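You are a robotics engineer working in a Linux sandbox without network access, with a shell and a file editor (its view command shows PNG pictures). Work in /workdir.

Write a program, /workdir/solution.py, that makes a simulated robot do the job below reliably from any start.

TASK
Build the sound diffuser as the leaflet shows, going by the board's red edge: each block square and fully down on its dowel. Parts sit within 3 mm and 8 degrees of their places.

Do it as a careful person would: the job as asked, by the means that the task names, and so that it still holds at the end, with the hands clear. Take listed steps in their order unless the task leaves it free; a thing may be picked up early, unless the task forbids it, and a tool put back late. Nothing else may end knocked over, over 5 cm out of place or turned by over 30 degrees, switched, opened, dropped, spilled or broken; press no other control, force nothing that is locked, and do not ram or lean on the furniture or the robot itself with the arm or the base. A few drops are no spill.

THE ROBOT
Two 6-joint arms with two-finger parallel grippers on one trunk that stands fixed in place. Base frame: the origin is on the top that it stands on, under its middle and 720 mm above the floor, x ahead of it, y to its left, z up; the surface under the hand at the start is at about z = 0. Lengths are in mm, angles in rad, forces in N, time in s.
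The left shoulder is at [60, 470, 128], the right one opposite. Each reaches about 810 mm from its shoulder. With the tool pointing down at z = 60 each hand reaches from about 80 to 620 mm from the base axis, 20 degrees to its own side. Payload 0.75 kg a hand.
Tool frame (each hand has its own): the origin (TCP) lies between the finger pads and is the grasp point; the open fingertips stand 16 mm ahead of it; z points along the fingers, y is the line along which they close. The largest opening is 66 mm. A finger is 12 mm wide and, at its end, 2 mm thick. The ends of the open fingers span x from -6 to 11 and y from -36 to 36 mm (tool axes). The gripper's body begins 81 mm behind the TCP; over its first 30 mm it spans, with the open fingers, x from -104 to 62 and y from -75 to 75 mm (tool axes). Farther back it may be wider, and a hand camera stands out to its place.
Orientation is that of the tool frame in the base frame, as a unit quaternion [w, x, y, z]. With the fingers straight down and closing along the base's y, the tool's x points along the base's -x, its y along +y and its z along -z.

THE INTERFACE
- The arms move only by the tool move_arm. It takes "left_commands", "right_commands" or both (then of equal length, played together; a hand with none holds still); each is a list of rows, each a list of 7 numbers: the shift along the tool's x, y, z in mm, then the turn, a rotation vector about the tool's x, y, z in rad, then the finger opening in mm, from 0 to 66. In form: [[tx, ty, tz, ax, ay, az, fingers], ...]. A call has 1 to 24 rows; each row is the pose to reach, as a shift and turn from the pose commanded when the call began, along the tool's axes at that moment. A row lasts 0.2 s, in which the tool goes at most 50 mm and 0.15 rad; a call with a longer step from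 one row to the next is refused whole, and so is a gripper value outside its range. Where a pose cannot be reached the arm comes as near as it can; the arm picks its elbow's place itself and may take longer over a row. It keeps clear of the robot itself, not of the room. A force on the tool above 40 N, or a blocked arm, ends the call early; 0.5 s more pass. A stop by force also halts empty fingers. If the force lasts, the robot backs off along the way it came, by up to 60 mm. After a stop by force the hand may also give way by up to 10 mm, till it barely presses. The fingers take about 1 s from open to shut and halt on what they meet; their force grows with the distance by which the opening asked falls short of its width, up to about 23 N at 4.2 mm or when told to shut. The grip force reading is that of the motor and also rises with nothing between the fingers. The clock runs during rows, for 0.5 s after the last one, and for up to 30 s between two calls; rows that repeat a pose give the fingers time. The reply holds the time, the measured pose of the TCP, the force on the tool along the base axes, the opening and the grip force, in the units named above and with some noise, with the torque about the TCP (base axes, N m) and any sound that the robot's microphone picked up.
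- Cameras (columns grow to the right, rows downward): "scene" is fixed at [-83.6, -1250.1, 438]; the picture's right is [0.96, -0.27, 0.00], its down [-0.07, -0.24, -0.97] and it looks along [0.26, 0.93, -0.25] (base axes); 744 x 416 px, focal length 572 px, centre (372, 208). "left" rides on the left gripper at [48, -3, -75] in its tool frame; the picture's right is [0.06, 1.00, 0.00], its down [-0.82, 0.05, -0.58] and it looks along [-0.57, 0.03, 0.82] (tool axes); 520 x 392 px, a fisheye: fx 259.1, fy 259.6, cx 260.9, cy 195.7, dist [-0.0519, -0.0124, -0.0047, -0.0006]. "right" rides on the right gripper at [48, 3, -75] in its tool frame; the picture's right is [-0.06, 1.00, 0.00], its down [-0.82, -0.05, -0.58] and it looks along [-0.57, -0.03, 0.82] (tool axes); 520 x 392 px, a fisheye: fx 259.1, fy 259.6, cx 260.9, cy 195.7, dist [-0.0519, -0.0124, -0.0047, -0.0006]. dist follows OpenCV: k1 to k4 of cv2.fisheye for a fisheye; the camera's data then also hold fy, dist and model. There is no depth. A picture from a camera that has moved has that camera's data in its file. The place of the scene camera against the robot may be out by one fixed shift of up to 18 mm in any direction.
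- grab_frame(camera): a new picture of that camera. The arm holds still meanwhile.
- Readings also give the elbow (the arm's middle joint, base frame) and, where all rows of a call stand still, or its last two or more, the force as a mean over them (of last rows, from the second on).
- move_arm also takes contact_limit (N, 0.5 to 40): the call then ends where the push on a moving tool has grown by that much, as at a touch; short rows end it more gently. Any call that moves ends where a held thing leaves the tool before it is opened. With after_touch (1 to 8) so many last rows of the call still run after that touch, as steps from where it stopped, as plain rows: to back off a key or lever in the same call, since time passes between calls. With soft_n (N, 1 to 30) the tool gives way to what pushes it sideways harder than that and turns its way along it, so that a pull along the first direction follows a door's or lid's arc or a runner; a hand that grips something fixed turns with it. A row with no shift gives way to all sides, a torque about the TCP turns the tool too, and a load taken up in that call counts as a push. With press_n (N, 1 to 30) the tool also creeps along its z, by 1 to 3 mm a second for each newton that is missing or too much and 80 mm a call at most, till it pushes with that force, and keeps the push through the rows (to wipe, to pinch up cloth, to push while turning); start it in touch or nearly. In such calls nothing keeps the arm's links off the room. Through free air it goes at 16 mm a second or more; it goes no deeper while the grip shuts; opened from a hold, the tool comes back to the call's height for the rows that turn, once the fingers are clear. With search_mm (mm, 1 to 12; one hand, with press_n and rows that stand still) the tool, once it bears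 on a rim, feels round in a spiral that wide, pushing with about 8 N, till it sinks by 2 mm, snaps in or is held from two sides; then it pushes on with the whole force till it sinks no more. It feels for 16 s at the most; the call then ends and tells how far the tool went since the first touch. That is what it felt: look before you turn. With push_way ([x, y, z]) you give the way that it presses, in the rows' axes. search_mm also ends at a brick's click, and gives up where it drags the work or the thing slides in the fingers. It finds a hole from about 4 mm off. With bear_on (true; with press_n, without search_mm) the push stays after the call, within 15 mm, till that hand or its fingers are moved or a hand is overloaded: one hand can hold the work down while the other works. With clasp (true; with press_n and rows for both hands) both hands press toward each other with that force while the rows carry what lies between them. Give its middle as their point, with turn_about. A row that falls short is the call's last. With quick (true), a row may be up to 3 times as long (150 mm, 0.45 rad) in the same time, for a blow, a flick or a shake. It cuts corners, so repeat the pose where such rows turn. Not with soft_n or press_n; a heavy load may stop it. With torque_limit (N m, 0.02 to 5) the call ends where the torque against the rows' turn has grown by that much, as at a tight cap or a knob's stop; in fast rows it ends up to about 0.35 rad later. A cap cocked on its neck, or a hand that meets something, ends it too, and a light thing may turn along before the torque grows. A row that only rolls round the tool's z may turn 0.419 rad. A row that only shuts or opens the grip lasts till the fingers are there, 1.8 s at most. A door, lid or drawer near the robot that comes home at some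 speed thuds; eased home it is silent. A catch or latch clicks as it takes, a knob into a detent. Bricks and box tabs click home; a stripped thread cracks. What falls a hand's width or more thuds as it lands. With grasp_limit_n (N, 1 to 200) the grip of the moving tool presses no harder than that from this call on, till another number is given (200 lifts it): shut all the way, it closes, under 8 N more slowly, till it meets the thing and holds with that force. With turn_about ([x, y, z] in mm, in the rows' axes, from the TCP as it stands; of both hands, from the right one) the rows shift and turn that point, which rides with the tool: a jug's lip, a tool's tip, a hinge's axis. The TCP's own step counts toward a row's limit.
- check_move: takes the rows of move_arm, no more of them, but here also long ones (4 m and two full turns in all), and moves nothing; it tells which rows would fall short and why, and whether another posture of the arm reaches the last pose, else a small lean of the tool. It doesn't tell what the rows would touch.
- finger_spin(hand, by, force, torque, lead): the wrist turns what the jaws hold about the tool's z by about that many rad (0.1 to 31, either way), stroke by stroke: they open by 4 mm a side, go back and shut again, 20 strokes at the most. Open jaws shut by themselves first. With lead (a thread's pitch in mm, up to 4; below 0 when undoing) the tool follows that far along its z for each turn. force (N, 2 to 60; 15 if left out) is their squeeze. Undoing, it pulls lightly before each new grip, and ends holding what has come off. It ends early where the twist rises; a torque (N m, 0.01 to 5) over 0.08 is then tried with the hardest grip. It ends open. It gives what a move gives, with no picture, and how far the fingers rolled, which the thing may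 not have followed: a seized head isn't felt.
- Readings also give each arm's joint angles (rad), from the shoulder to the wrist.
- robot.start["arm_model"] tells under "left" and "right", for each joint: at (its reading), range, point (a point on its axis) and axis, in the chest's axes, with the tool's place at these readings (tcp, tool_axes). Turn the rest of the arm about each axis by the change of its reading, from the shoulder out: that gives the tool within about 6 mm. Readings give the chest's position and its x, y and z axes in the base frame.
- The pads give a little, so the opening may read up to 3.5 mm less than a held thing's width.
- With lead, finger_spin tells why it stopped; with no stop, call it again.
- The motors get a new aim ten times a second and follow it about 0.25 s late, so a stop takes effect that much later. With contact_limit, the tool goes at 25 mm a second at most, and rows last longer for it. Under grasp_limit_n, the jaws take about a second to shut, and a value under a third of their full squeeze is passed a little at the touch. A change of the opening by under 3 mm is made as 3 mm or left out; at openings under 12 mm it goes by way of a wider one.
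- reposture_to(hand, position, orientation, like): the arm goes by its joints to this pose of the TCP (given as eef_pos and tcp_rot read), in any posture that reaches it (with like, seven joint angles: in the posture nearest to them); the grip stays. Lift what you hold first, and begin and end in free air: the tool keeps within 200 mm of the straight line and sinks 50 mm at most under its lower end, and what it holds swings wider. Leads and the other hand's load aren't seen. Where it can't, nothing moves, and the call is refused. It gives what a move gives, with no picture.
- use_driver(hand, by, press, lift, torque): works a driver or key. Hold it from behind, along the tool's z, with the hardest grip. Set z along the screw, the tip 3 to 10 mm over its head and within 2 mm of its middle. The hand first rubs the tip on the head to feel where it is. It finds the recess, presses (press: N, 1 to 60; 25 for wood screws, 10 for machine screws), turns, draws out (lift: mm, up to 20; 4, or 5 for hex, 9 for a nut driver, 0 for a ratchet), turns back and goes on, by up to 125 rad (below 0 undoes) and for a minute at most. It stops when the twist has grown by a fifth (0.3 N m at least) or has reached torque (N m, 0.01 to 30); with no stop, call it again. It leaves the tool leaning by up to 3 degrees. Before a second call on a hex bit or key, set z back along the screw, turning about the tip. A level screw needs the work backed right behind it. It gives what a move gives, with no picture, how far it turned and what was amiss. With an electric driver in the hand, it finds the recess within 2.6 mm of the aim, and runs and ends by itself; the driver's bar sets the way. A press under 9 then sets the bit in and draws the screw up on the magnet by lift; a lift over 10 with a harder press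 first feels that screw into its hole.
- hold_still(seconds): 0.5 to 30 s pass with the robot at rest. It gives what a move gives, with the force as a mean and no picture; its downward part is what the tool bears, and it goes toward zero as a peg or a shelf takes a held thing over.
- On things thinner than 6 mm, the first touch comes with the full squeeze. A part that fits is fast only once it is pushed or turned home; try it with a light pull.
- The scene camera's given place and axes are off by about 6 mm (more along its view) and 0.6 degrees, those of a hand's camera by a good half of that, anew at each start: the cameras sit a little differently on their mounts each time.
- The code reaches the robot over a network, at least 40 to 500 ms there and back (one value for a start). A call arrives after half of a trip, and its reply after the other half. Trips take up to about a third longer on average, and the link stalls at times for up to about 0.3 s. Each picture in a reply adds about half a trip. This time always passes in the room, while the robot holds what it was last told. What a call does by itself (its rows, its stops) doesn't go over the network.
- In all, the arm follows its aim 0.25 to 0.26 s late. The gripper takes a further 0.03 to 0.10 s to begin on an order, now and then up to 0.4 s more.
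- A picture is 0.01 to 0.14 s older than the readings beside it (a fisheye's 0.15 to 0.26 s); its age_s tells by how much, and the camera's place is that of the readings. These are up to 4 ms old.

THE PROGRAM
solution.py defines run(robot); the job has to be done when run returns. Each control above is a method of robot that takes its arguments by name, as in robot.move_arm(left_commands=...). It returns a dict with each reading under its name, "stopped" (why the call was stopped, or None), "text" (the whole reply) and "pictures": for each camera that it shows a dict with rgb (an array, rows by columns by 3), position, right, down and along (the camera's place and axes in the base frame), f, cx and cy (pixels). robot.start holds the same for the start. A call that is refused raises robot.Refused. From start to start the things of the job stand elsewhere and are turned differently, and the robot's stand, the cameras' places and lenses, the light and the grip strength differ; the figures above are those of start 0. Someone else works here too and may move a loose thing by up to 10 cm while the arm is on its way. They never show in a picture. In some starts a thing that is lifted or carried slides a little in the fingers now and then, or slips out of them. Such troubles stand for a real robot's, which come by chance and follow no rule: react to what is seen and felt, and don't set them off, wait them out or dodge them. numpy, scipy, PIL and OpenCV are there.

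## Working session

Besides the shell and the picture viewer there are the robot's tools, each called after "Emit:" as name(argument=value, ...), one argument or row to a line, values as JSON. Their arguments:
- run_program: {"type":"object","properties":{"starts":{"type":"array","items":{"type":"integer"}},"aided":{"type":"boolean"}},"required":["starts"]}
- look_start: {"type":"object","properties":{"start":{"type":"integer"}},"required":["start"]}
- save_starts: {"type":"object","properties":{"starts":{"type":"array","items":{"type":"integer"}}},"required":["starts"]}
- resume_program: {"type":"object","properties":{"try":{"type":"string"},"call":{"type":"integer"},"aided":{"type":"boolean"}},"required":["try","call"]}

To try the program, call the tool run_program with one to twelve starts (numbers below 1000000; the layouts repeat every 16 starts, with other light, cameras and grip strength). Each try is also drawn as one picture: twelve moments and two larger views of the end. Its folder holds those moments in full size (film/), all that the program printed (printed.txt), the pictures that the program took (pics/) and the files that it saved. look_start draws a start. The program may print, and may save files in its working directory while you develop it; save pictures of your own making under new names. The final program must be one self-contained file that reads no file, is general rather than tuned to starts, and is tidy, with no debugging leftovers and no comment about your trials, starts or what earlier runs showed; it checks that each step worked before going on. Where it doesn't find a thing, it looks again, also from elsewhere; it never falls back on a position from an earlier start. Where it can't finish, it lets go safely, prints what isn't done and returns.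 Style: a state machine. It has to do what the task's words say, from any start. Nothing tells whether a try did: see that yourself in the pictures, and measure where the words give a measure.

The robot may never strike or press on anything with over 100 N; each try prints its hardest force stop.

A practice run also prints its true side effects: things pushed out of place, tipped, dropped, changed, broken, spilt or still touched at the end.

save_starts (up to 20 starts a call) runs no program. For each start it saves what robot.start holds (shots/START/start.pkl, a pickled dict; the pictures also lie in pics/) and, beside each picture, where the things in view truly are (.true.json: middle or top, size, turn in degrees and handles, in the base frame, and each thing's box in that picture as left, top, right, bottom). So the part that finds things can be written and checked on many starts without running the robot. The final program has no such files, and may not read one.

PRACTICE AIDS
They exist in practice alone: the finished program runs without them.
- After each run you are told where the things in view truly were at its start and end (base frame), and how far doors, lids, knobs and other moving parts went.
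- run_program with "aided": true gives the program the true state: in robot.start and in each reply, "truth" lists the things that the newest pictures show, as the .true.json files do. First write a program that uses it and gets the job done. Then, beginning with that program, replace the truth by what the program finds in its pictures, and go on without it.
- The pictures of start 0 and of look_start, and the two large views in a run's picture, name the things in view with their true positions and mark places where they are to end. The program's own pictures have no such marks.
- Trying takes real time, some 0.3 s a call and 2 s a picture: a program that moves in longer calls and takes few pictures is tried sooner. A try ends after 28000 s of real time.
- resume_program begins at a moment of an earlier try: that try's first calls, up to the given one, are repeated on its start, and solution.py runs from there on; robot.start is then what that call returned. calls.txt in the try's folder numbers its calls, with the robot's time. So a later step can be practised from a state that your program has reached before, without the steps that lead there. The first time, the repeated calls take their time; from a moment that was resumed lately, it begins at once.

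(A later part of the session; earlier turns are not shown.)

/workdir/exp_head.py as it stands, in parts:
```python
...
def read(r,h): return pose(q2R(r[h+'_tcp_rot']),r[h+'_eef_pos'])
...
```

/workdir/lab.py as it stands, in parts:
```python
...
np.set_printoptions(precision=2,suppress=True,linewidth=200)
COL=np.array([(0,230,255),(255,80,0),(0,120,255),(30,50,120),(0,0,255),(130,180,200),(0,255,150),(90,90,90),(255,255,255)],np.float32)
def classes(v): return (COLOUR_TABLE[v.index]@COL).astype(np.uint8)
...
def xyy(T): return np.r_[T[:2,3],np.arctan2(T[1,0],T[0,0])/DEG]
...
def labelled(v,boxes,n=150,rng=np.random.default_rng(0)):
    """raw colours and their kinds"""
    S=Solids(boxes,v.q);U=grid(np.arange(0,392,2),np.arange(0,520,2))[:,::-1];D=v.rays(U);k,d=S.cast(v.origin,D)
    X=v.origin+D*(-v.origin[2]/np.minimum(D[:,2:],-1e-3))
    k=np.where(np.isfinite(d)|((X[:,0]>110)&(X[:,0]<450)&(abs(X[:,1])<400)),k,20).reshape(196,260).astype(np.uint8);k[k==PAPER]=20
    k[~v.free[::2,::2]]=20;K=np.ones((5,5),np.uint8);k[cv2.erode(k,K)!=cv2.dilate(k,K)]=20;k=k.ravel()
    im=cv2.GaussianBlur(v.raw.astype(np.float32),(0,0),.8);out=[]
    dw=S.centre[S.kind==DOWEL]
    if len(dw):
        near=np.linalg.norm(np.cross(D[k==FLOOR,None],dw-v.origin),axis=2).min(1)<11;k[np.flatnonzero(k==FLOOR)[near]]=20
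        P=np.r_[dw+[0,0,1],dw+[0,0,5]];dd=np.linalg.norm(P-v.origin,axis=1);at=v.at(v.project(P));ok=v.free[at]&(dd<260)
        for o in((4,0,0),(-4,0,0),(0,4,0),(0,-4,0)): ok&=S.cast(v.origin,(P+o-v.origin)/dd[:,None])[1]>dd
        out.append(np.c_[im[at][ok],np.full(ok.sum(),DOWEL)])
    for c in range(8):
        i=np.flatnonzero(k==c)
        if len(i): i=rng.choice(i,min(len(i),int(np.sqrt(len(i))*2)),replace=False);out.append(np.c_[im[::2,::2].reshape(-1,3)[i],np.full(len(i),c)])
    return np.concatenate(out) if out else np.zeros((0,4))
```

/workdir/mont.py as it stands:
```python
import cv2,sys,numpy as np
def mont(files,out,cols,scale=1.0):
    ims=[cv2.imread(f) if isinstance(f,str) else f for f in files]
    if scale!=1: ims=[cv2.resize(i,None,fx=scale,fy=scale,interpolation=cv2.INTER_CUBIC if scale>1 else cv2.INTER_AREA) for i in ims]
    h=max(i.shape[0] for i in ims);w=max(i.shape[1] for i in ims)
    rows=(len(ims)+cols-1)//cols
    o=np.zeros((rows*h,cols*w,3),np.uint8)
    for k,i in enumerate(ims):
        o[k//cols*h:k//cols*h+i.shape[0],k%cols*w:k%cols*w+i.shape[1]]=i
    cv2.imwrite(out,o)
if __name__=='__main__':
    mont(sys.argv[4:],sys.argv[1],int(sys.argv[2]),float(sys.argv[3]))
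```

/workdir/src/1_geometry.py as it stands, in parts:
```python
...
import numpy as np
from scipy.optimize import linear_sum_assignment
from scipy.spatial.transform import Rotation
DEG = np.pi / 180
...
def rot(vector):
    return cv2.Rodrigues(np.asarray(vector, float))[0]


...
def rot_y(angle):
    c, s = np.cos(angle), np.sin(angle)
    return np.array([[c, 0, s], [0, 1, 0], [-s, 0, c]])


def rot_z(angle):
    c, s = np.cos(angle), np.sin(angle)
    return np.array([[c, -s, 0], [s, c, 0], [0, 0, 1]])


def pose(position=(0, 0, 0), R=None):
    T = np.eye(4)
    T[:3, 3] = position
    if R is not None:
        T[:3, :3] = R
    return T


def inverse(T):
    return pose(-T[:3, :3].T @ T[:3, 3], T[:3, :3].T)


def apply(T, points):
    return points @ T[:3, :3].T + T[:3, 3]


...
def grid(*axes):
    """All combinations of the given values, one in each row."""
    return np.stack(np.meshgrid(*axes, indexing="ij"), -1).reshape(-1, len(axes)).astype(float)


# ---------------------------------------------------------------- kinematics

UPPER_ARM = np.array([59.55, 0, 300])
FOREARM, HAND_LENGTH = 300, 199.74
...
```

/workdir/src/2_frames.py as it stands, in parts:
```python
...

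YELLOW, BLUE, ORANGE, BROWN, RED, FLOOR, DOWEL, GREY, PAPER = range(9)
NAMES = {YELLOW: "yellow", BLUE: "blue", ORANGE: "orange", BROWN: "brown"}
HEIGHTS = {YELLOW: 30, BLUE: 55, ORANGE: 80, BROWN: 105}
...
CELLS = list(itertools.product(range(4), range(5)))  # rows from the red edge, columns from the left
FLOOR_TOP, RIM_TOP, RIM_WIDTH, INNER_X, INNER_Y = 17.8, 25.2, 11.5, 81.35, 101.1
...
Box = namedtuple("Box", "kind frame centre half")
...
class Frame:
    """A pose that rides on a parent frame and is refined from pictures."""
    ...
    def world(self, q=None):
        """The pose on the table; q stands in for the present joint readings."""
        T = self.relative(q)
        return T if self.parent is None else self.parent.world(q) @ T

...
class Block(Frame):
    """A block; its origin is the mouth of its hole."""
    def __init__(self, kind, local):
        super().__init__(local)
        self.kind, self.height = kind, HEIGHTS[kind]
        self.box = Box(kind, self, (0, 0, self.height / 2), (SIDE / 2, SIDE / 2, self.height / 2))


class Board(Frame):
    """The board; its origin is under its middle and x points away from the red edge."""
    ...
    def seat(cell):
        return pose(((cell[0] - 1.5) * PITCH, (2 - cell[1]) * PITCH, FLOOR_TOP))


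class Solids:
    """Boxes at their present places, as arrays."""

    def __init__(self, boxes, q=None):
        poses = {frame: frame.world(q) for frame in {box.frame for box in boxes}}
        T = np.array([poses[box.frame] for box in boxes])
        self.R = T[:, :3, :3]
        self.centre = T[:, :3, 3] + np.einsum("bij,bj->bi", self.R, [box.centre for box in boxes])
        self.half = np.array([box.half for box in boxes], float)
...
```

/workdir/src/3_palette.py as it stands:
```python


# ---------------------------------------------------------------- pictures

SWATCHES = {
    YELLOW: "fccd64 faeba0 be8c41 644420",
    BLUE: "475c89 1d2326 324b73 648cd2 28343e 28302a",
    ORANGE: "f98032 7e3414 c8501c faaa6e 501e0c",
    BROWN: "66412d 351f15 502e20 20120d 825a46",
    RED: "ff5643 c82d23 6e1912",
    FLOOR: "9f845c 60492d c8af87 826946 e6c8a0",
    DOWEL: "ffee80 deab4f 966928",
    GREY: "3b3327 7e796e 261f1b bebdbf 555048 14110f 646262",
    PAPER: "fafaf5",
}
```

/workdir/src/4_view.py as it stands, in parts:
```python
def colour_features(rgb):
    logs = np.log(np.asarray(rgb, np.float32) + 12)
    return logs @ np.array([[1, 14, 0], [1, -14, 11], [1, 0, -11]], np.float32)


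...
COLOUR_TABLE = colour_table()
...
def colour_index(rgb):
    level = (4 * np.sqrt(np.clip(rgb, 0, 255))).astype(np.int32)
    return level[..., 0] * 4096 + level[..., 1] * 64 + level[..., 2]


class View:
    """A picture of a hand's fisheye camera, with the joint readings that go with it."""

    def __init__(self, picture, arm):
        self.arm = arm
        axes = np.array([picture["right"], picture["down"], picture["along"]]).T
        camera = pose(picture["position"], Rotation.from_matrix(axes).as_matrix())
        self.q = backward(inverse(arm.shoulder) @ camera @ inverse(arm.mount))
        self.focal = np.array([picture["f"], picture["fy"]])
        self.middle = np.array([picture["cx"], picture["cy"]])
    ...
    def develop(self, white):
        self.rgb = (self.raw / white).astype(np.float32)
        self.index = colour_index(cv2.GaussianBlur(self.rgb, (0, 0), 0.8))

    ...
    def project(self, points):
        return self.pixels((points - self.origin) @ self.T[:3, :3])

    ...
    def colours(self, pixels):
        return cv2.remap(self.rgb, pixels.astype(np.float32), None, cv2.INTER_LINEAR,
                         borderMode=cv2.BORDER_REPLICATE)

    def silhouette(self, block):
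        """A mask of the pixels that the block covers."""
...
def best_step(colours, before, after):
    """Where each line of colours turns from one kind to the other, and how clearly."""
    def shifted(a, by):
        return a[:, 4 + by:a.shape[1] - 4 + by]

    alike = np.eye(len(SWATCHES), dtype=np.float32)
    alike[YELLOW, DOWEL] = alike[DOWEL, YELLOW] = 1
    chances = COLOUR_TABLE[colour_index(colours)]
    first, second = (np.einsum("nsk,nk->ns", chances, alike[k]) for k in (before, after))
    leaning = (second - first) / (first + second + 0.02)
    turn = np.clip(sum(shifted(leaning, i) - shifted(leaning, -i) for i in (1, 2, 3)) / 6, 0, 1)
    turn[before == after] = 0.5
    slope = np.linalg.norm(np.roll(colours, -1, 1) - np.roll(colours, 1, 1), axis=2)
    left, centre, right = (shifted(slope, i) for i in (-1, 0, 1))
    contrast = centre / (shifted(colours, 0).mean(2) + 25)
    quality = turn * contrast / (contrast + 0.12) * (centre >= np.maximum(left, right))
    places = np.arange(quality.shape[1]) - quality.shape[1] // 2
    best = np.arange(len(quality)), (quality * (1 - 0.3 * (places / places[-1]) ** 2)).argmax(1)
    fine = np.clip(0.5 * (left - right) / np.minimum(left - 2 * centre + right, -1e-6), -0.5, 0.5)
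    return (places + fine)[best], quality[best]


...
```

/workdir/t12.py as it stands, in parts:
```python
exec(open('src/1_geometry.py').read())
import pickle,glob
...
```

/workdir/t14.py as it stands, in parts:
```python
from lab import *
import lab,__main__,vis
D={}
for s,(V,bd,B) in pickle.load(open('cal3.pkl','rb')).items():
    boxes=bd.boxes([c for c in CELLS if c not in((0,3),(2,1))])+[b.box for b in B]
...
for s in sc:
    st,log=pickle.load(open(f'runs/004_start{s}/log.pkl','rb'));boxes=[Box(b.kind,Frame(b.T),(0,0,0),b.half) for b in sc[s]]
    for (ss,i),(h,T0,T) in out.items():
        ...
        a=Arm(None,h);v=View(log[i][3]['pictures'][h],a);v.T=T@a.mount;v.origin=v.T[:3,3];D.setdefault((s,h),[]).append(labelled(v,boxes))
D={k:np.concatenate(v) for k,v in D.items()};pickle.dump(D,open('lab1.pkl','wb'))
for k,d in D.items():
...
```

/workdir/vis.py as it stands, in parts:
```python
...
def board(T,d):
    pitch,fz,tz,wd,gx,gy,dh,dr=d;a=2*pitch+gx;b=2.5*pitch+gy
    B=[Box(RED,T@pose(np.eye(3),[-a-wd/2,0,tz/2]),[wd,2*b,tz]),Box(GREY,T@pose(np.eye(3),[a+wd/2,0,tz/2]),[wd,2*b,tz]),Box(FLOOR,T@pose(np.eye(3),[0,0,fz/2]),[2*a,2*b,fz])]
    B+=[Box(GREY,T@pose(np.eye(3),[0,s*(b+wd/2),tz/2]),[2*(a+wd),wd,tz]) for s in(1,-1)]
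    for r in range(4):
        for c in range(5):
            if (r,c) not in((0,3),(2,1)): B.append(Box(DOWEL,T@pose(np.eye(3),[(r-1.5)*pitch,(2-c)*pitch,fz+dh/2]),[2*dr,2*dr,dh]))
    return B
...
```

View /workdir/v/a.png

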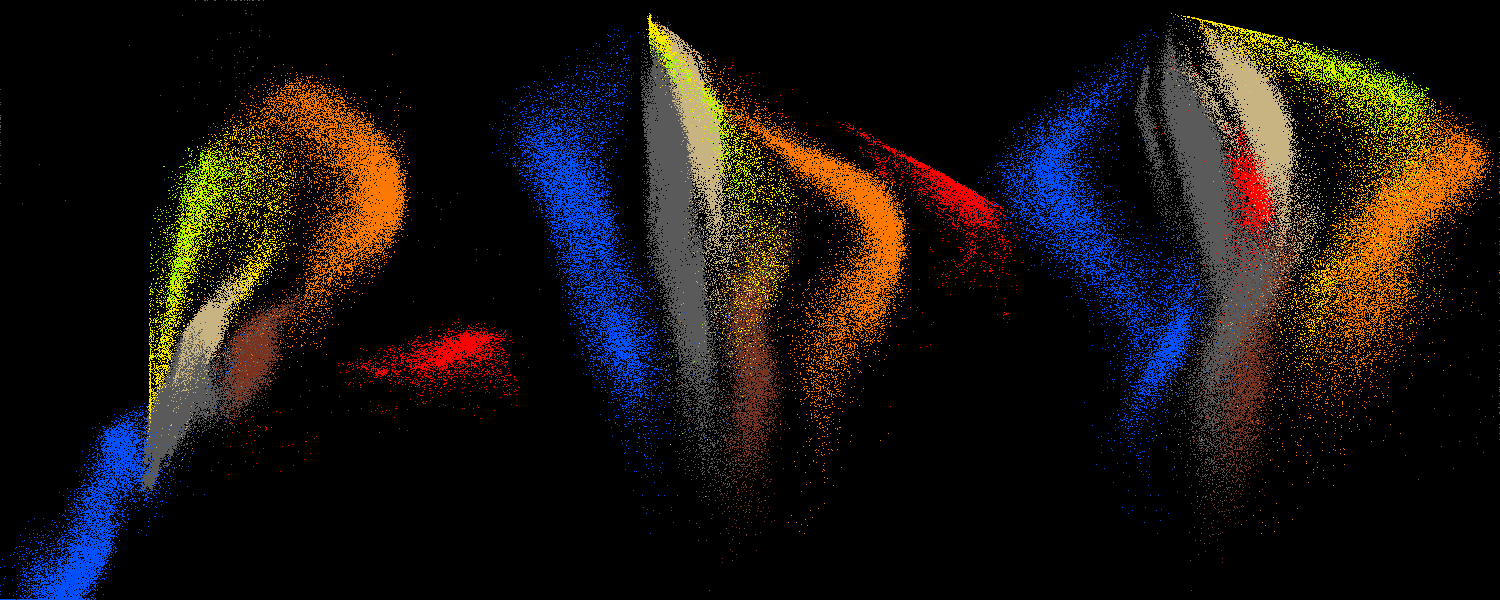

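```bash
cd /workdir && python3 - <<'E'
s=open('src/2_frames.py').read()
s=s.replace("YELLOW, BLUE, ORANGE, BROWN, RED, FLOOR, DOWEL, GREY, PAPER = range(9)\n","YELLOW, BLUE, ORANGE, BROWN, RED, FLOOR, GREY, DOWEL, PAPER = range(9)\nLOOKS_LIKE = np.array([YELLOW, BLUE, ORANGE, BROWN, RED, FLOOR, GREY, YELLOW, GREY])\n")
open('src/2_frames.py','w').write(s)
s=open('src/4_view.py').read()
a=s.index("    alike = np.eye");b=s.index("    leaning =")
s=s[:a]+"""    index = colour_index(colours)
    first, second = (COLOUR_TABLE[index, LOOKS_LIKE[kind, None]] for kind in (before, after))
"""+s[b:]
s=s.replace('''class View:
''','''def white_of(views):
    """The camera's colour cast, from the lit and nearly grey parts of its pictures."""
    rgb = np.concatenate([view.raw[:150][view.free[:150]][::7] for view in views]) + 1.0
    low, high = rgb.min(1), rgb.max(1)
    rgb = rgb[(high < 235) & (low > 70) & (low > 0.72 * high)]
    return np.median(rgb / rgb.mean(1, keepdims=True), 0) if len(rgb) else np.ones(3)


class View:
''')
open('src/4_view.py','w').write(s)
import pickle,numpy as np
D=pickle.load(open('lab1.pkl','rb'))
for d in D.values(): k=d[:,3].copy();d[k==6,3]=7;d[k==7,3]=6
pickle.dump(D,open('lab1.pkl','wb'))
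s=open('lab.py').read().replace("(0,255,150),(90,90,90),(255,255,255)]","(90,90,90)]").replace("for c in range(8)","for c in range(7)");open('lab.py','w').write(s)
E
cat > train.py <<'E'
from lab import *
from scipy.optimize import minimize
from scipy.cluster.vq import kmeans2
import textwrap
rng=np.random.default_rng(0)
def train(A,counts=(12,12,12,12,6,12,18),N=7000):
    A=A.copy();A[:,3]=LOOKS_LIKE[A[:,3].astype(int)]
    A=np.r_[A,np.c_[rng.uniform(225,255,(len(A)//200,1))*[.95,1,1.06],np.full(len(A)//200,GREY)]]
    A=np.concatenate([A[rng.choice(np.flatnonzero(A[:,3]==k),N*(2 if k==GREY else 1))] for k in range(7)])
    X=colour_features(np.clip(A[:,:3]*np.exp(rng.normal(0,.012,(len(A),3))+rng.normal(-.03,.08,(len(A),1))),0,255)).astype(float);y=A[:,3].astype(int)
    M=np.array([[1,14,0],[1,-14,11],[1,0,-11.]]);Mi=np.linalg.inv(M)
    S0=np.concatenate([kmeans2(X[y==k],n,minit='++',seed=1)[0] for k,n in enumerate(counts)]);c=np.repeat(np.arange(7),counts);own=(y[:,None]==c)
    def f(s):
        S=s.reshape(-1,3);z=2*X@S.T-(S*S).sum(1);z-=z.max(1,keepdims=True);p=np.exp(z);p/=p.sum(1,keepdims=True);t=(p*own).sum(1)
        g=-(p*own-p*t[:,None])/(t+.03)[:,None];f.t=t;f.p=p;L=S@Mi;ex=L-np.clip(L,np.log(12),np.log(267))
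        return -np.log(t+.03).sum()+2*((S-S0)**2).sum()+3e4*(ex**2).sum(),(2*g.T@X-2*g.sum(0)[:,None]*S+4*(S-S0)+6e4*ex@Mi.T).ravel()
    r=minimize(f,S0.ravel(),jac=True,method='L-BFGS-B',options=dict(maxiter=200))
    print(np.array([[f.p[y==k][:,c==j].sum(1).mean() for j in range(7)] for k in range(7)]))
    rgb=np.clip(np.round(np.exp(r.x.reshape(-1,3)@Mi)-12),0,255).astype(int);t='\n\n# ---------------------------------------------------------------- pictures\n\n# How each kind of surface looks, from deep shade to glare.\nSWATCHES = {\n'
    for k,n in enumerate('YELLOW BLUE ORANGE BROWN RED FLOOR GREY'.split()):
        w=['%02x%02x%02x'%tuple(a) for a in sorted(rgb[c==k].tolist(),key=sum)];L=[' '.join(w[i:i+12]) for i in range(0,len(w),12)]
        t+=f'    {n}: "'+(' "\n'+' '*(6+len(n))+'"').join(L)+'",\n'
    open('src/3_palette.py','w').write(t+'}\n')
def base():
    D=pickle.load(open('lab1.pkl','rb'));C=pickle.load(open('cal3.pkl','rb'));A=[]
    for (s,h),d in D.items():
        if s in C: w=white_of([v for v in C[s][0] if v.arm.hand==h])
        else:
            st,log=pickle.load(open(f'runs/004_start{s}/log.pkl','rb'));w=white_of([View(e[3]['pictures'][h],Arm(None,h)) for e in log if e[0]=='pic' and e[1]==h][:14])
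        A.append(d/np.r_[w,1])
    A=np.concatenate(A);np.save('lab1.npy',A);return A
if __name__=='__main__': train(base())
E
python3 train.py; cat > t15.py <<'E'
from lab import *
C=pickle.load(open('cal3.pkl','rb'));ims=[]
for s,k in(('18',15),('22',3),('29',17),('25',8)):
    v=C[s][0][k];v.develop(white_of([u for u in C[s][0] if u.arm is v.arm]));ims+=[v.raw[:300,:,::-1],classes(v)[:300]]
st,log=pickle.load(open('runs/006_start0/log.pkl','rb'));a=Arm(None,'right');a.white=np.array([1.07,1.01,.92])
P=[e[3]['pictures']['right'] for e in log if e[0]=='pic']
for k in (2,6,32,34): v=View(P[k],a);ims+=[v.raw[:300,:,::-1],classes(v)[:300]]
mont(ims,'v/a.png',4,.9)
E
python3 t15.py
```

```text
[[0.94 0.   0.02 0.01 0.   0.03 0.01]
 [0.   0.99 0.   0.   0.   0.   0.01]
 [0.02 0.   0.96 0.02 0.   0.01 0.  ]
 [0.   0.   0.   0.96 0.   0.   0.03]
 [0.   0.   0.   0.   1.   0.   0.  ]
 [0.02 0.   0.   0.   0.   0.95 0.02]
 [0.   0.   0.   0.03 0.   0.01 0.96]]
```

View /workdir/v/a.png

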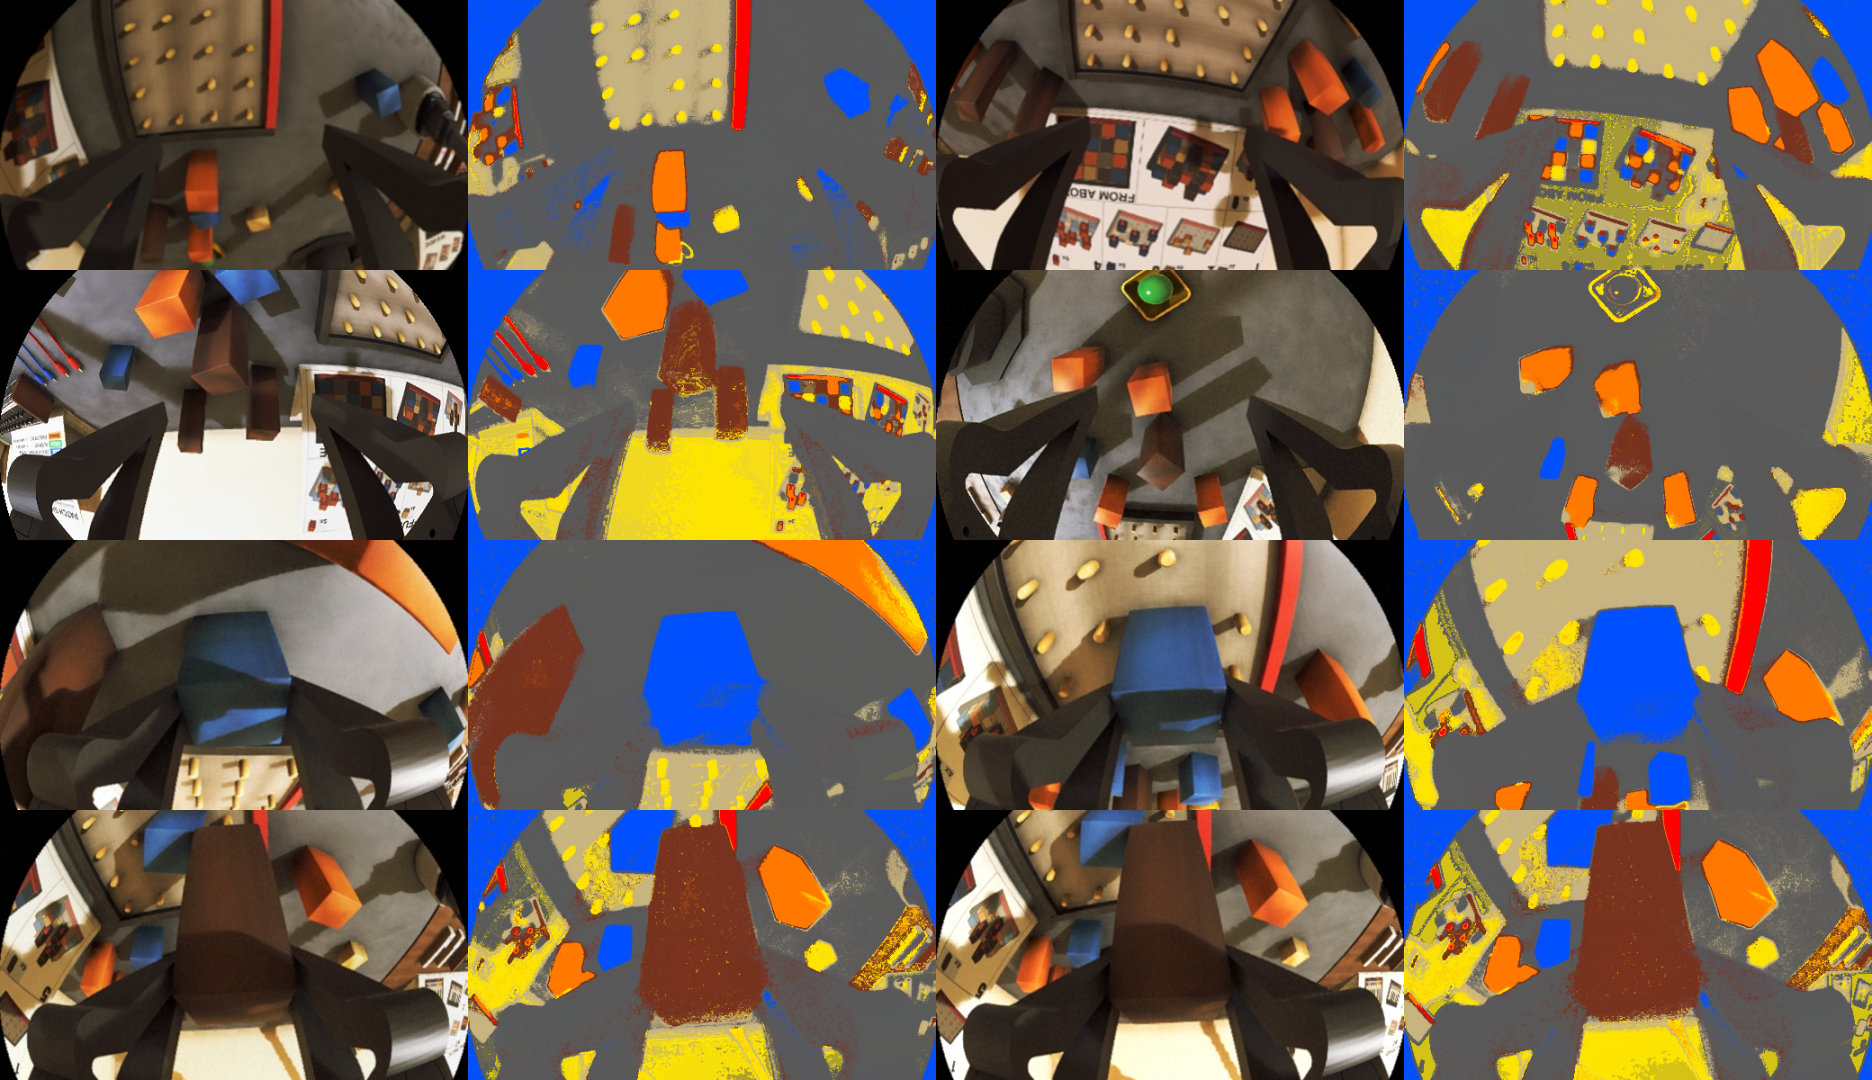

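```bash
cd /workdir && cat > t16.py <<'E'
from lab import *
from scipy.optimize import minimize
C=pickle.load(open('cal3.pkl','rb'));ims=[];R={}
def rect(v,x,y0,st):
    a,b=np.arange(320,-10,-st),np.arange(260,-260,-st);G=grid(a,b,[0]);X=apply(pose((x[0],y0,0),rot_z(x[1]*DEG)@rot_y(-x[2]*DEG)),G).reshape(len(a),len(b),3);u=v.project(X)
    return v.colours(u),v.free[v.at(u)]
for s,(V,bd,B) in C.items():
    vs=[V[k+o] for k in(0,1,2,3,4,5) for o in(0,14)];y0=bd.local[1,3]
    for v in vs: v.develop(white_of([u for u in V if u.arm is v.arm]));v.rgb=cv2.GaussianBlur(v.rgb,(0,0),1)
    def f(x,sg=3):
        A=[];W=[]
        for v in vs:
            c,m=rect(v,x,y0,3);g=np.log(c.mean(2)+10);g=cv2.GaussianBlur(g,(0,0),sg/3)-cv2.GaussianBlur(g,(0,0),sg);A.append(np.tanh(g*4)*m);W.append(m)
        A=np.array(A)[:,25:-3,30:-30];W=np.array(W)[:,25:-3,30:-30].sum(0);return -((A.sum(0)**2-(A*A).sum(0))/(W+1)).mean()
    x=min(([x,0,l] for x in range(450,530,8) for l in(55,62)),key=lambda x:f(x,6));x=minimize(f,x,method='Nelder-Mead',options=dict(initial_simplex=x+np.r_[np.zeros((1,3)),np.diag([5,3,3])],xatol=.1,fatol=1)).x
    print(s,round(y0),x);r=[rect(v,x,y0,1) for v in vs];A=np.array([np.where(m[...,None],c,np.nan) for c,m in r]);im=np.nan_to_num(np.nanmedian(A,0)).clip(0,255).astype(np.uint8)[...,::-1].copy();ims.append(im);R[s]=(x,y0,im)
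pickle.dump(R,open('leaf.pkl','wb'));mont(ims,'v/a.png',3,1)
E
OMP_NUM_THREADS=1 python3 -W ignore t16.py
```

```text
17 0 [508.09   3.73  56.28]
18 -50 [533.66   0.38  56.5 ]
19 0 [478.45  -0.74  57.7 ]
20 50 [498.68  -4.81  57.07]
21 -50 [509.67  -4.39  57.21]
22 100 [518.09  -0.18  57.41]
24 -50 [482.31   1.58  57.29]
25 -1 [507.11  -2.38  57.18]
26 0 [518.52  -2.51  56.79]
27 50 [532.38   0.9   56.17]
29 100 [504.27   0.46  57.54]
30 -1 [521.36   0.51  56.34]
```

View /workdir/v/a.png

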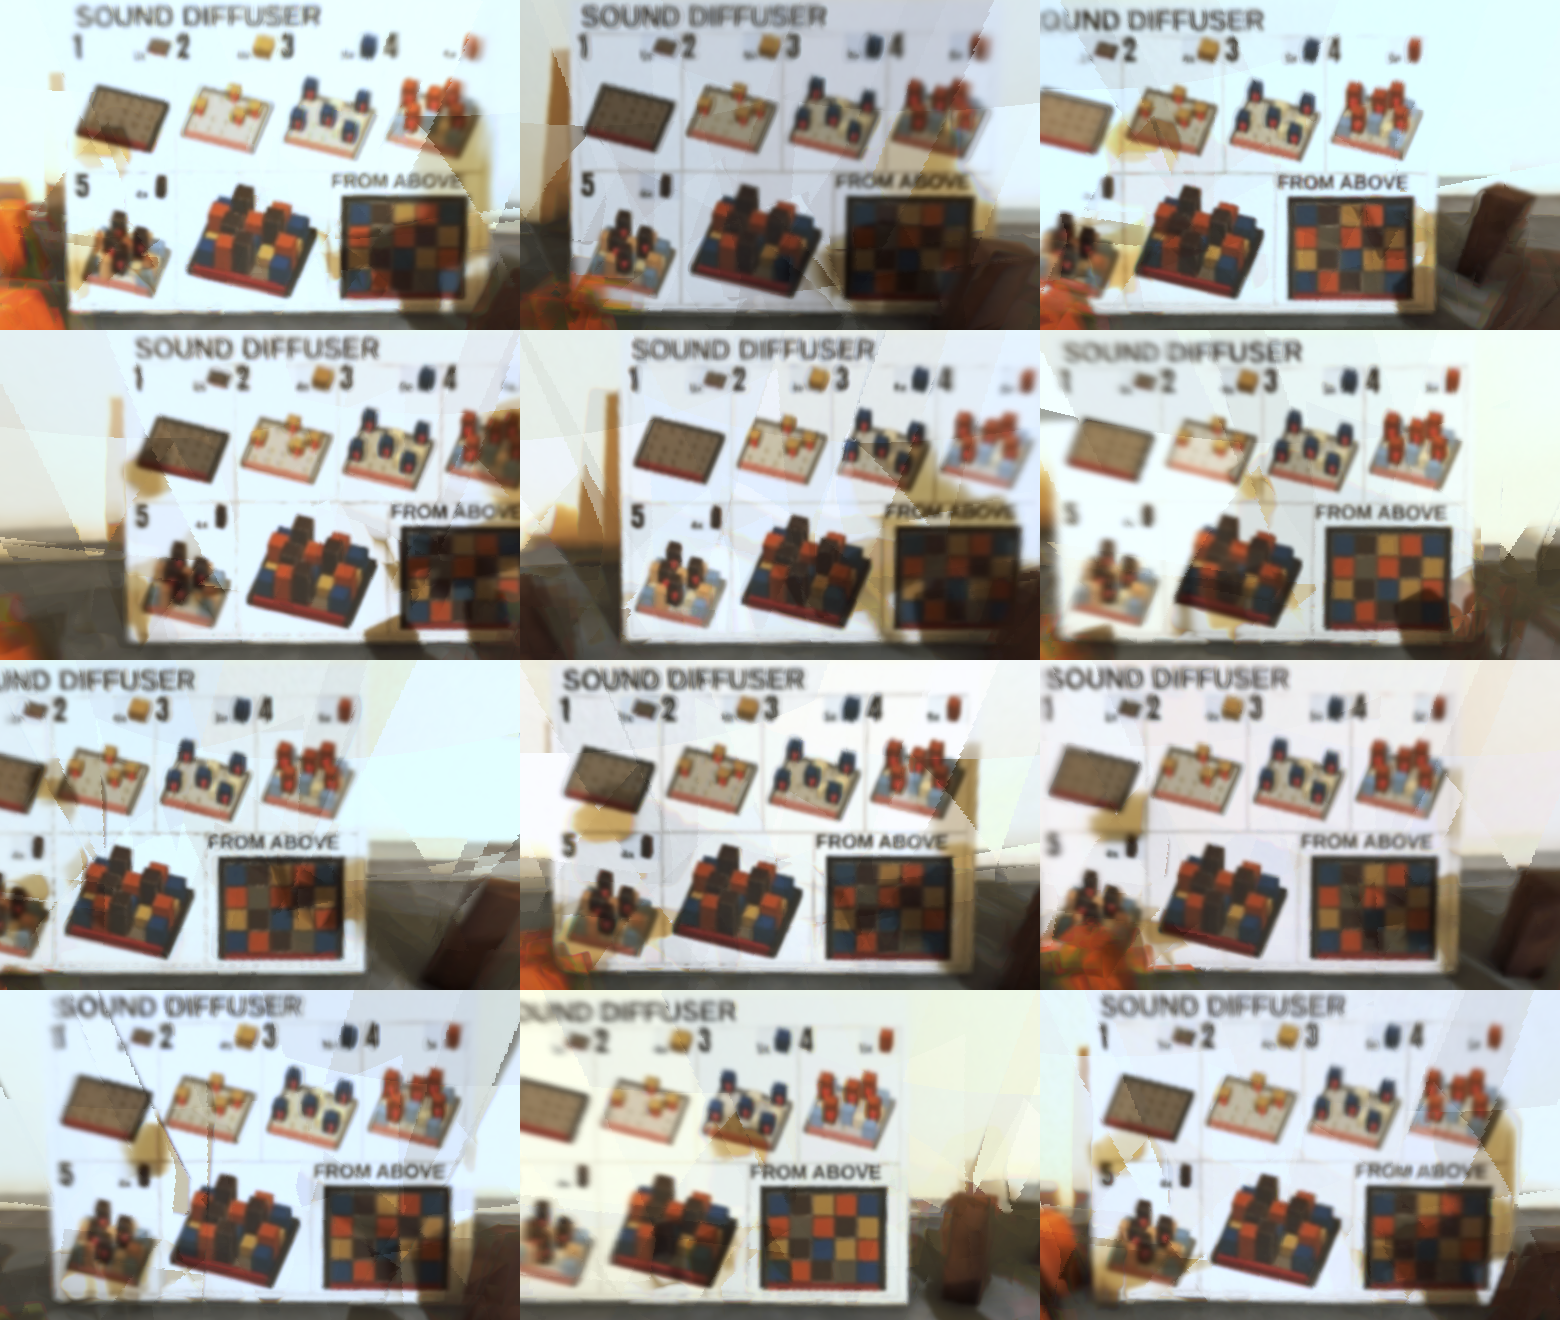

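```bash
cd /workdir && python3 - <<'E'
s=open('src/1_geometry.py').read()
s=s.replace("import linear_sum_assignment","import linear_sum_assignment, minimize")
s=s.replace('''

# ---------------------------------------------------------------- kinematics''','''

def climb(score, steps):
    """The best point of score near zero, and its value; steps are the first strides."""
    simplex = np.r_[np.zeros((1, len(steps))), np.eye(len(steps))]
    best = minimize(lambda x: -score(x * steps), simplex[0], method="Nelder-Mead",
                    options=dict(initial_simplex=simplex, xatol=0.05, fatol=1, maxfev=250))
    return best.x * steps, -best.fun


# ---------------------------------------------------------------- kinematics''')
open('src/1_geometry.py','w').write(s)
s=open('src/2_frames.py').read()
s=s.replace('''class Solids:''','''class Leaflet(Frame):
    """The leaning sheet, from its foot under the plan; x runs up the paper."""

    LEAN, PLAN_MIDDLE, PLAN_SCALE = 57 * DEG, np.array([72.5, 0, 0]), 0.558

    def box(self):
        return Box(PAPER, self, (163, 125, -4), (163, 211, 4))

    @classmethod
    def printed(cls, points):
        """Where the plan shows these points of the board."""
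        return points * [cls.PLAN_SCALE, cls.PLAN_SCALE, 0] + cls.PLAN_MIDDLE


class Solids:''').replace('''        self.kind, self.height = kind, HEIGHTS[kind]
''','''        self.kind, self.height, self.cell = kind, HEIGHTS[kind], None
''')
open('src/2_frames.py','w').write(s)
E
cat > src/6_scene.py <<'E'


# ---------------------------------------------------------------- finding things

# How the plan's squares look in light and shade; None is a square with no block.
PRINTED = {
    YELLOW: "a07c3c 503a18", BLUE: "28466e 182020", ORANGE: "a04020 501c0c",
    BROWN: "3c2a24 1e140c", None: "5a4e40 2e2418",
}


def find_board(view):
    """The board's pose by its red edge and pale floor, or None."""
    xs, ys, near = np.arange(40, 660, 4), np.arange(-400, 400, 4), np.arange(-144, 145, 4)
    at = view.at(view.project(grid(xs, ys, [22])))
    seen = (COLOUR_TABLE[view.index[at]][:, [RED, FLOOR]] - 0.3) * view.free[at][:, None]
    seen = seen.reshape(len(xs), len(ys), 2).astype(np.float32)
    best, place = 0.15, None
    for yaw in np.arange(0, 360, 4) * DEG:
        x, y, _ = (grid(near, near, [0]) @ rot_z(yaw)).T
        red, floor = np.abs(x + INNER_X + RIM_WIDTH / 2) < 0.7 * RIM_WIDTH, np.abs(x) < INNER_X
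        pattern = np.c_[8 * red, floor] * (np.abs(y) < INNER_Y)[:, None]
        pattern = (pattern / pattern.sum()).reshape(len(near), len(near), 2).astype(np.float32)
        _, score, _, (j, i) = cv2.minMaxLoc(cv2.matchTemplate(seen, pattern, cv2.TM_CCORR))
        if score > best:
            best, place = score, pose((xs[i] - near[0], ys[j] - near[0], 0), rot_z(yaw))
    return place


def find_leaflet(views):
    """The leaflet, by the dark outline of its plan, or None."""
    along = np.linspace(-0.85, 0.85, 6)
    outward = np.array([[1, 0, 0], [-1, 0, 0], [0, 1, 0], [0, -1, 0]])[:, None]
    unit = outward + outward[..., [1, 0, 2]] * along[:, None]
    outline = Leaflet.printed(unit * [INNER_X + RIM_WIDTH, INNER_Y + RIM_WIDTH, 0])
    lights = [cv2.GaussianBlur(np.log(view.rgb.mean(2) + 12), (0, 0), 1) for view in views]

    def contrast(feet, R, margin):
        total = count = 0
        for view, light in zip(views, lights):
            paper, ink = (view.at(view.project(feet[:, None, None] + (outline + m * outward) @ R.T))
                          for m in (margin, -margin))
            free = view.free[paper] & view.free[ink]
            total += (np.tanh(light[paper] - light[ink]) * free).sum(2)
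            count += free.sum(2)
        sides = total / (count + 3)
        return (sides.mean(1) + sides.min(1)) / 2

    def placed(x):
        return pose((x[0], x[1], 0), rot_z(x[2]) @ rot_y(-Leaflet.LEAN))

    feet, tries = grid(np.arange(440, 600, 6), np.arange(-400, 200, 6), [0]), []
    for yaw in np.arange(-15, 16, 7.5) * DEG:
        scores = contrast(feet, placed((0, 0, yaw))[:3, :3], 6)
        tries.append((scores.max(), *feet[scores.argmax(), :2], yaw))
    rough = np.array(max(tries)[1:])

    def sharpness(change):
        T = placed(rough + change)
        return np.mean([contrast(T[None, :3, 3], T[:3, :3], margin) for margin in (2, 3, 4.5)])

    change, score = climb(sharpness, np.array([4, 4, 4 * DEG]))
    return Leaflet(placed(rough + change)) if score > 0.4 else None


def read_plan(views, leaflet):
    """Which kind of block goes in which cell, or None where the pictures leave doubt."""
    kinds = list(PRINTED)
    swatches = [colour_features([list(bytes.fromhex(s)) for s in PRINTED[kind].split()])
                for kind in kinds]
    patch = grid((-9, 0, 9), (-9, 0, 9), [0])
    points = Leaflet.printed(np.array([Board.seat(cell)[:3, 3] + patch for cell in CELLS]))
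    votes = np.zeros((len(CELLS), len(kinds)))
    for view in views:
        pixels = view.project(apply(leaflet.world(), points))
        features = colour_features(np.median(view.colours(pixels), 1))
        likeness = np.array([np.exp(-0.5 * ((features[:, None] - s) ** 2).sum(2)).sum(1)
                             for s in swatches]).T
        likeness /= likeness.sum(1, keepdims=True) + 0.003
        votes += likeness * view.free[view.at(pixels)].all(1)[:, None]
    second, first = np.sort(votes, 1)[:, -2:].T
    if (first < 1.5 * second + 0.7).any():
        return None
    return {cell: kinds[i] for cell, i in zip(CELLS, votes.argmax(1)) if kinds[i] is not None}


def in_the_open(view, block, others):
    """The pixels where neither a nearer block nor one of the same colour is in the way."""
    def distance(thing):
        return np.linalg.norm(apply(thing.world(view.q), np.array(thing.box.centre))[:2]
                              - view.origin[:2])

    free = view.free.copy()
    for other in others:
        if other is not block and (other.kind == block.kind or distance(other) < distance(block)):
            free &= view.silhouette(other) == 0
    return free


def coverage(view, block, others):
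    """How many of the block's pixels are in view, and the share of its colour on and round them."""
    free, mask = in_the_open(view, block, others), view.silhouette(block)
    inside = free & (mask > 0)
    around = free & (cv2.dilate(mask, np.ones((13, 13))) > cv2.dilate(mask, np.ones((5, 5))))
    on, off = (COLOUR_TABLE[view.index[part], block.kind].sum() / (part.sum() + 1)
               for part in (inside, around))
    return inside.sum(), on, off


def match_silhouette(views, block, others, steps, about=None):
    """Shifts and turns the block till it covers its colour best; returns how well it does.

    steps (mm and degrees) are along the block's axes, or those of the pose about.
    """
    maps = [(2 * COLOUR_TABLE[view.index, block.kind] - 1) * in_the_open(view, block, others)
            for view in views]
    area = sum(int(view.silhouette(block).sum()) for view in views) + 1
    steps = np.multiply(steps, Frame.UNITS)
    ways, steps = np.eye(6)[steps > 0], steps[steps > 0]
    start, pivot = block.local, pose() if about is None else inverse(block.world()) @ about

    def score(x):
        change = x @ ways
        block.local = start @ pivot @ pose(change[:3], rot(change[3:])) @ inverse(pivot)
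        masks = [view.silhouette(block) for view in views]
        total = sum(cv2.mean(m, mask)[0] * cv2.countNonZero(mask) for m, mask in zip(maps, masks))
        return total - 0.002 * area * np.abs(x / steps).sum()

    return score(climb(score, steps)[0])


def likely_spots(views, kind, known, height):
    """Places on the table where the views agree on this colour up to this height, best first."""
    xs, ys = np.arange(-40, 690, 5), np.arange(-580, 581, 5)
    hits, looks = np.zeros((2, len(xs) * len(ys)))
    other_kinds = [k for k in HEIGHTS if k != kind]
    for view in views:
        chance = COLOUR_TABLE[view.index, kind]
        counts = view.free * (1 - 0.8 * COLOUR_TABLE[:, other_kinds].sum(1)[view.index])
        for block in known:
            if block.kind == kind:
                counts[view.silhouette(block) > 0] = 0
        ground = grid(xs, ys, [0])
        near = np.linalg.norm(ground - view.origin, axis=1) < 520
        for z in np.linspace(6, height - 6, 4):
            at = view.at(view.project(ground[near] + [0, 0, z]))
            hits[near] += chance[at] * counts[at]
            looks[near] += counts[at]
    hits, looks = (cv2.blur(a.reshape(len(xs), len(ys)), (7, 7)) for a in (hits, looks))
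    score = hits / (looks + 1)
    peaks = np.argwhere((score > 0.5) & (score == cv2.dilate(score, np.ones((9, 9)))))
    return [(xs[i], ys[j]) for i, j in sorted(peaks, key=lambda peak: -score[tuple(peak)])]


def examine(views, kind, spot, known):
    """A block of this kind fitted at the spot, and how sure that is, from 0 to 1."""
    block = Block(kind, pose((*spot, 0)))

    def size(view):
        mask = view.silhouette(block) > 0
        return (mask & view.free).sum() ** 2 / (mask.sum() + 1)

    views = sorted(views, key=size)[-3:]
    fits = []
    for yaw in (0, 45 * DEG):
        block.local = pose((*spot, 0), rot_z(yaw))
        fits.append((match_silhouette(views, block, known, (4, 4, 0, 0, 0, 15)), block.local))
    block.local = max(fits, key=lambda fit: fit[0])[1]
    area, on, off = np.array([coverage(view, block, known) for view in views]).T
    return block, area @ (on - off) / (area.sum() + 100)
E
cat > t17.py <<'E'
from lab import *
import lab
C=pickle.load(open('cal3.pkl','rb'));PL='BON-B YNBYO O-ONY BNYOB'.split();L={};cols=[]
for s,(V,bd,B) in C.items():
    for h in (0,14):
        w=white_of(V[h:h+14])
        for v in V[h:h+14]: v.develop(w)
    t0=time.time();vs=[V[k+o] for k in(0,1,2,3,4,5) for o in(0,14)];lf=find_leaflet(vs);L[s]=lf;t1=time.time()
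    patch = grid((-9, 0, 9), (-9, 0, 9), [0]);pts = Leaflet.printed(np.array([Board.seat(cell)[:3, 3] + patch for cell in CELLS]))
    for v in vs:
        u=v.project(apply(lf.local,pts));c=np.median(v.colours(u),1);ok=v.free[v.at(u)].all(1)
        cols+=[(*c[i],'YBON-'.index(PL[r][k])) for i,(r,k) in enumerate(CELLS) if ok[i]]
    o='';known=[]
    for kind in (BROWN,ORANGE,BLUE,YELLOW):
        o+=' | '
        for sp in likely_spots(V,kind,known,HEIGHTS[kind])[:8]:
            b,q=examine(V,kind,sp,known);d=[xyy(b.local)-xyy(t.local) for t in B if t.kind==kind];d=min(d,key=lambda d:np.hypot(*d[:2]));e=np.hypot(*d[:2])
            o+=' %d'%(q*100)+('(%d,%d)'%sp if e>10 else '' if e<2.5 and abs((d[2]+45)%90-45)<4 else '[%.0f %.0f]'%(e,(d[2]+45)%90-45))
            if q>.6: known.append(b)
    print(s,xyy(lf.local).round(),'%.0f %.0f'%(t1-t0,time.time()-t1),o)
    for v in V: v.rgb=v.index=None
pickle.dump((L,np.array(cols)),open('leaf2.pkl','wb'))
A=np.array(cols);l=np.log(A[:,:3]+12);im=np.zeros((600,1500,3),np.uint8)
for i in np.random.permutation(len(A)):
    a,b,c=l[i];col=COL[[0,1,2,3,5][int(A[i,3])]]
    for x,y in(((a-b)*370+150,450-(b-c)*450),((a-b)*370+650,590-((a+b+c)/3-2.7)*200),((b-c)*350+1170,590-((a+b+c)/3-2.7)*200)): cv2.circle(im,(int(x),int(y)),2,col.tolist(),-1)
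cv2.imwrite('v/a.png',im)
E
OMP_NUM_THREADS=1 python3 t17.py
```

```text
17 [ 519. -143.    3.] 1 4  |  76 82(460,-190) 75(395,240) 79 17(560,-155) |  77[4 7] 88 87 79[3 1] 75 |  95 86 89 80 91 |  89 91 73 80 23(685,105) 29(625,-205) 38(530,75) 36(535,-55)Traceback (most recent call last):
  File "/workdir/t17.py", line 11, in <module>
    u=v.project(apply(lf.local,pts));c=np.median(v.colours(u),1);ok=v.free[v.at(u)].all(1)
                      ^^^^^^^^
AttributeError: 'NoneType' object has no attribute 'local'
```

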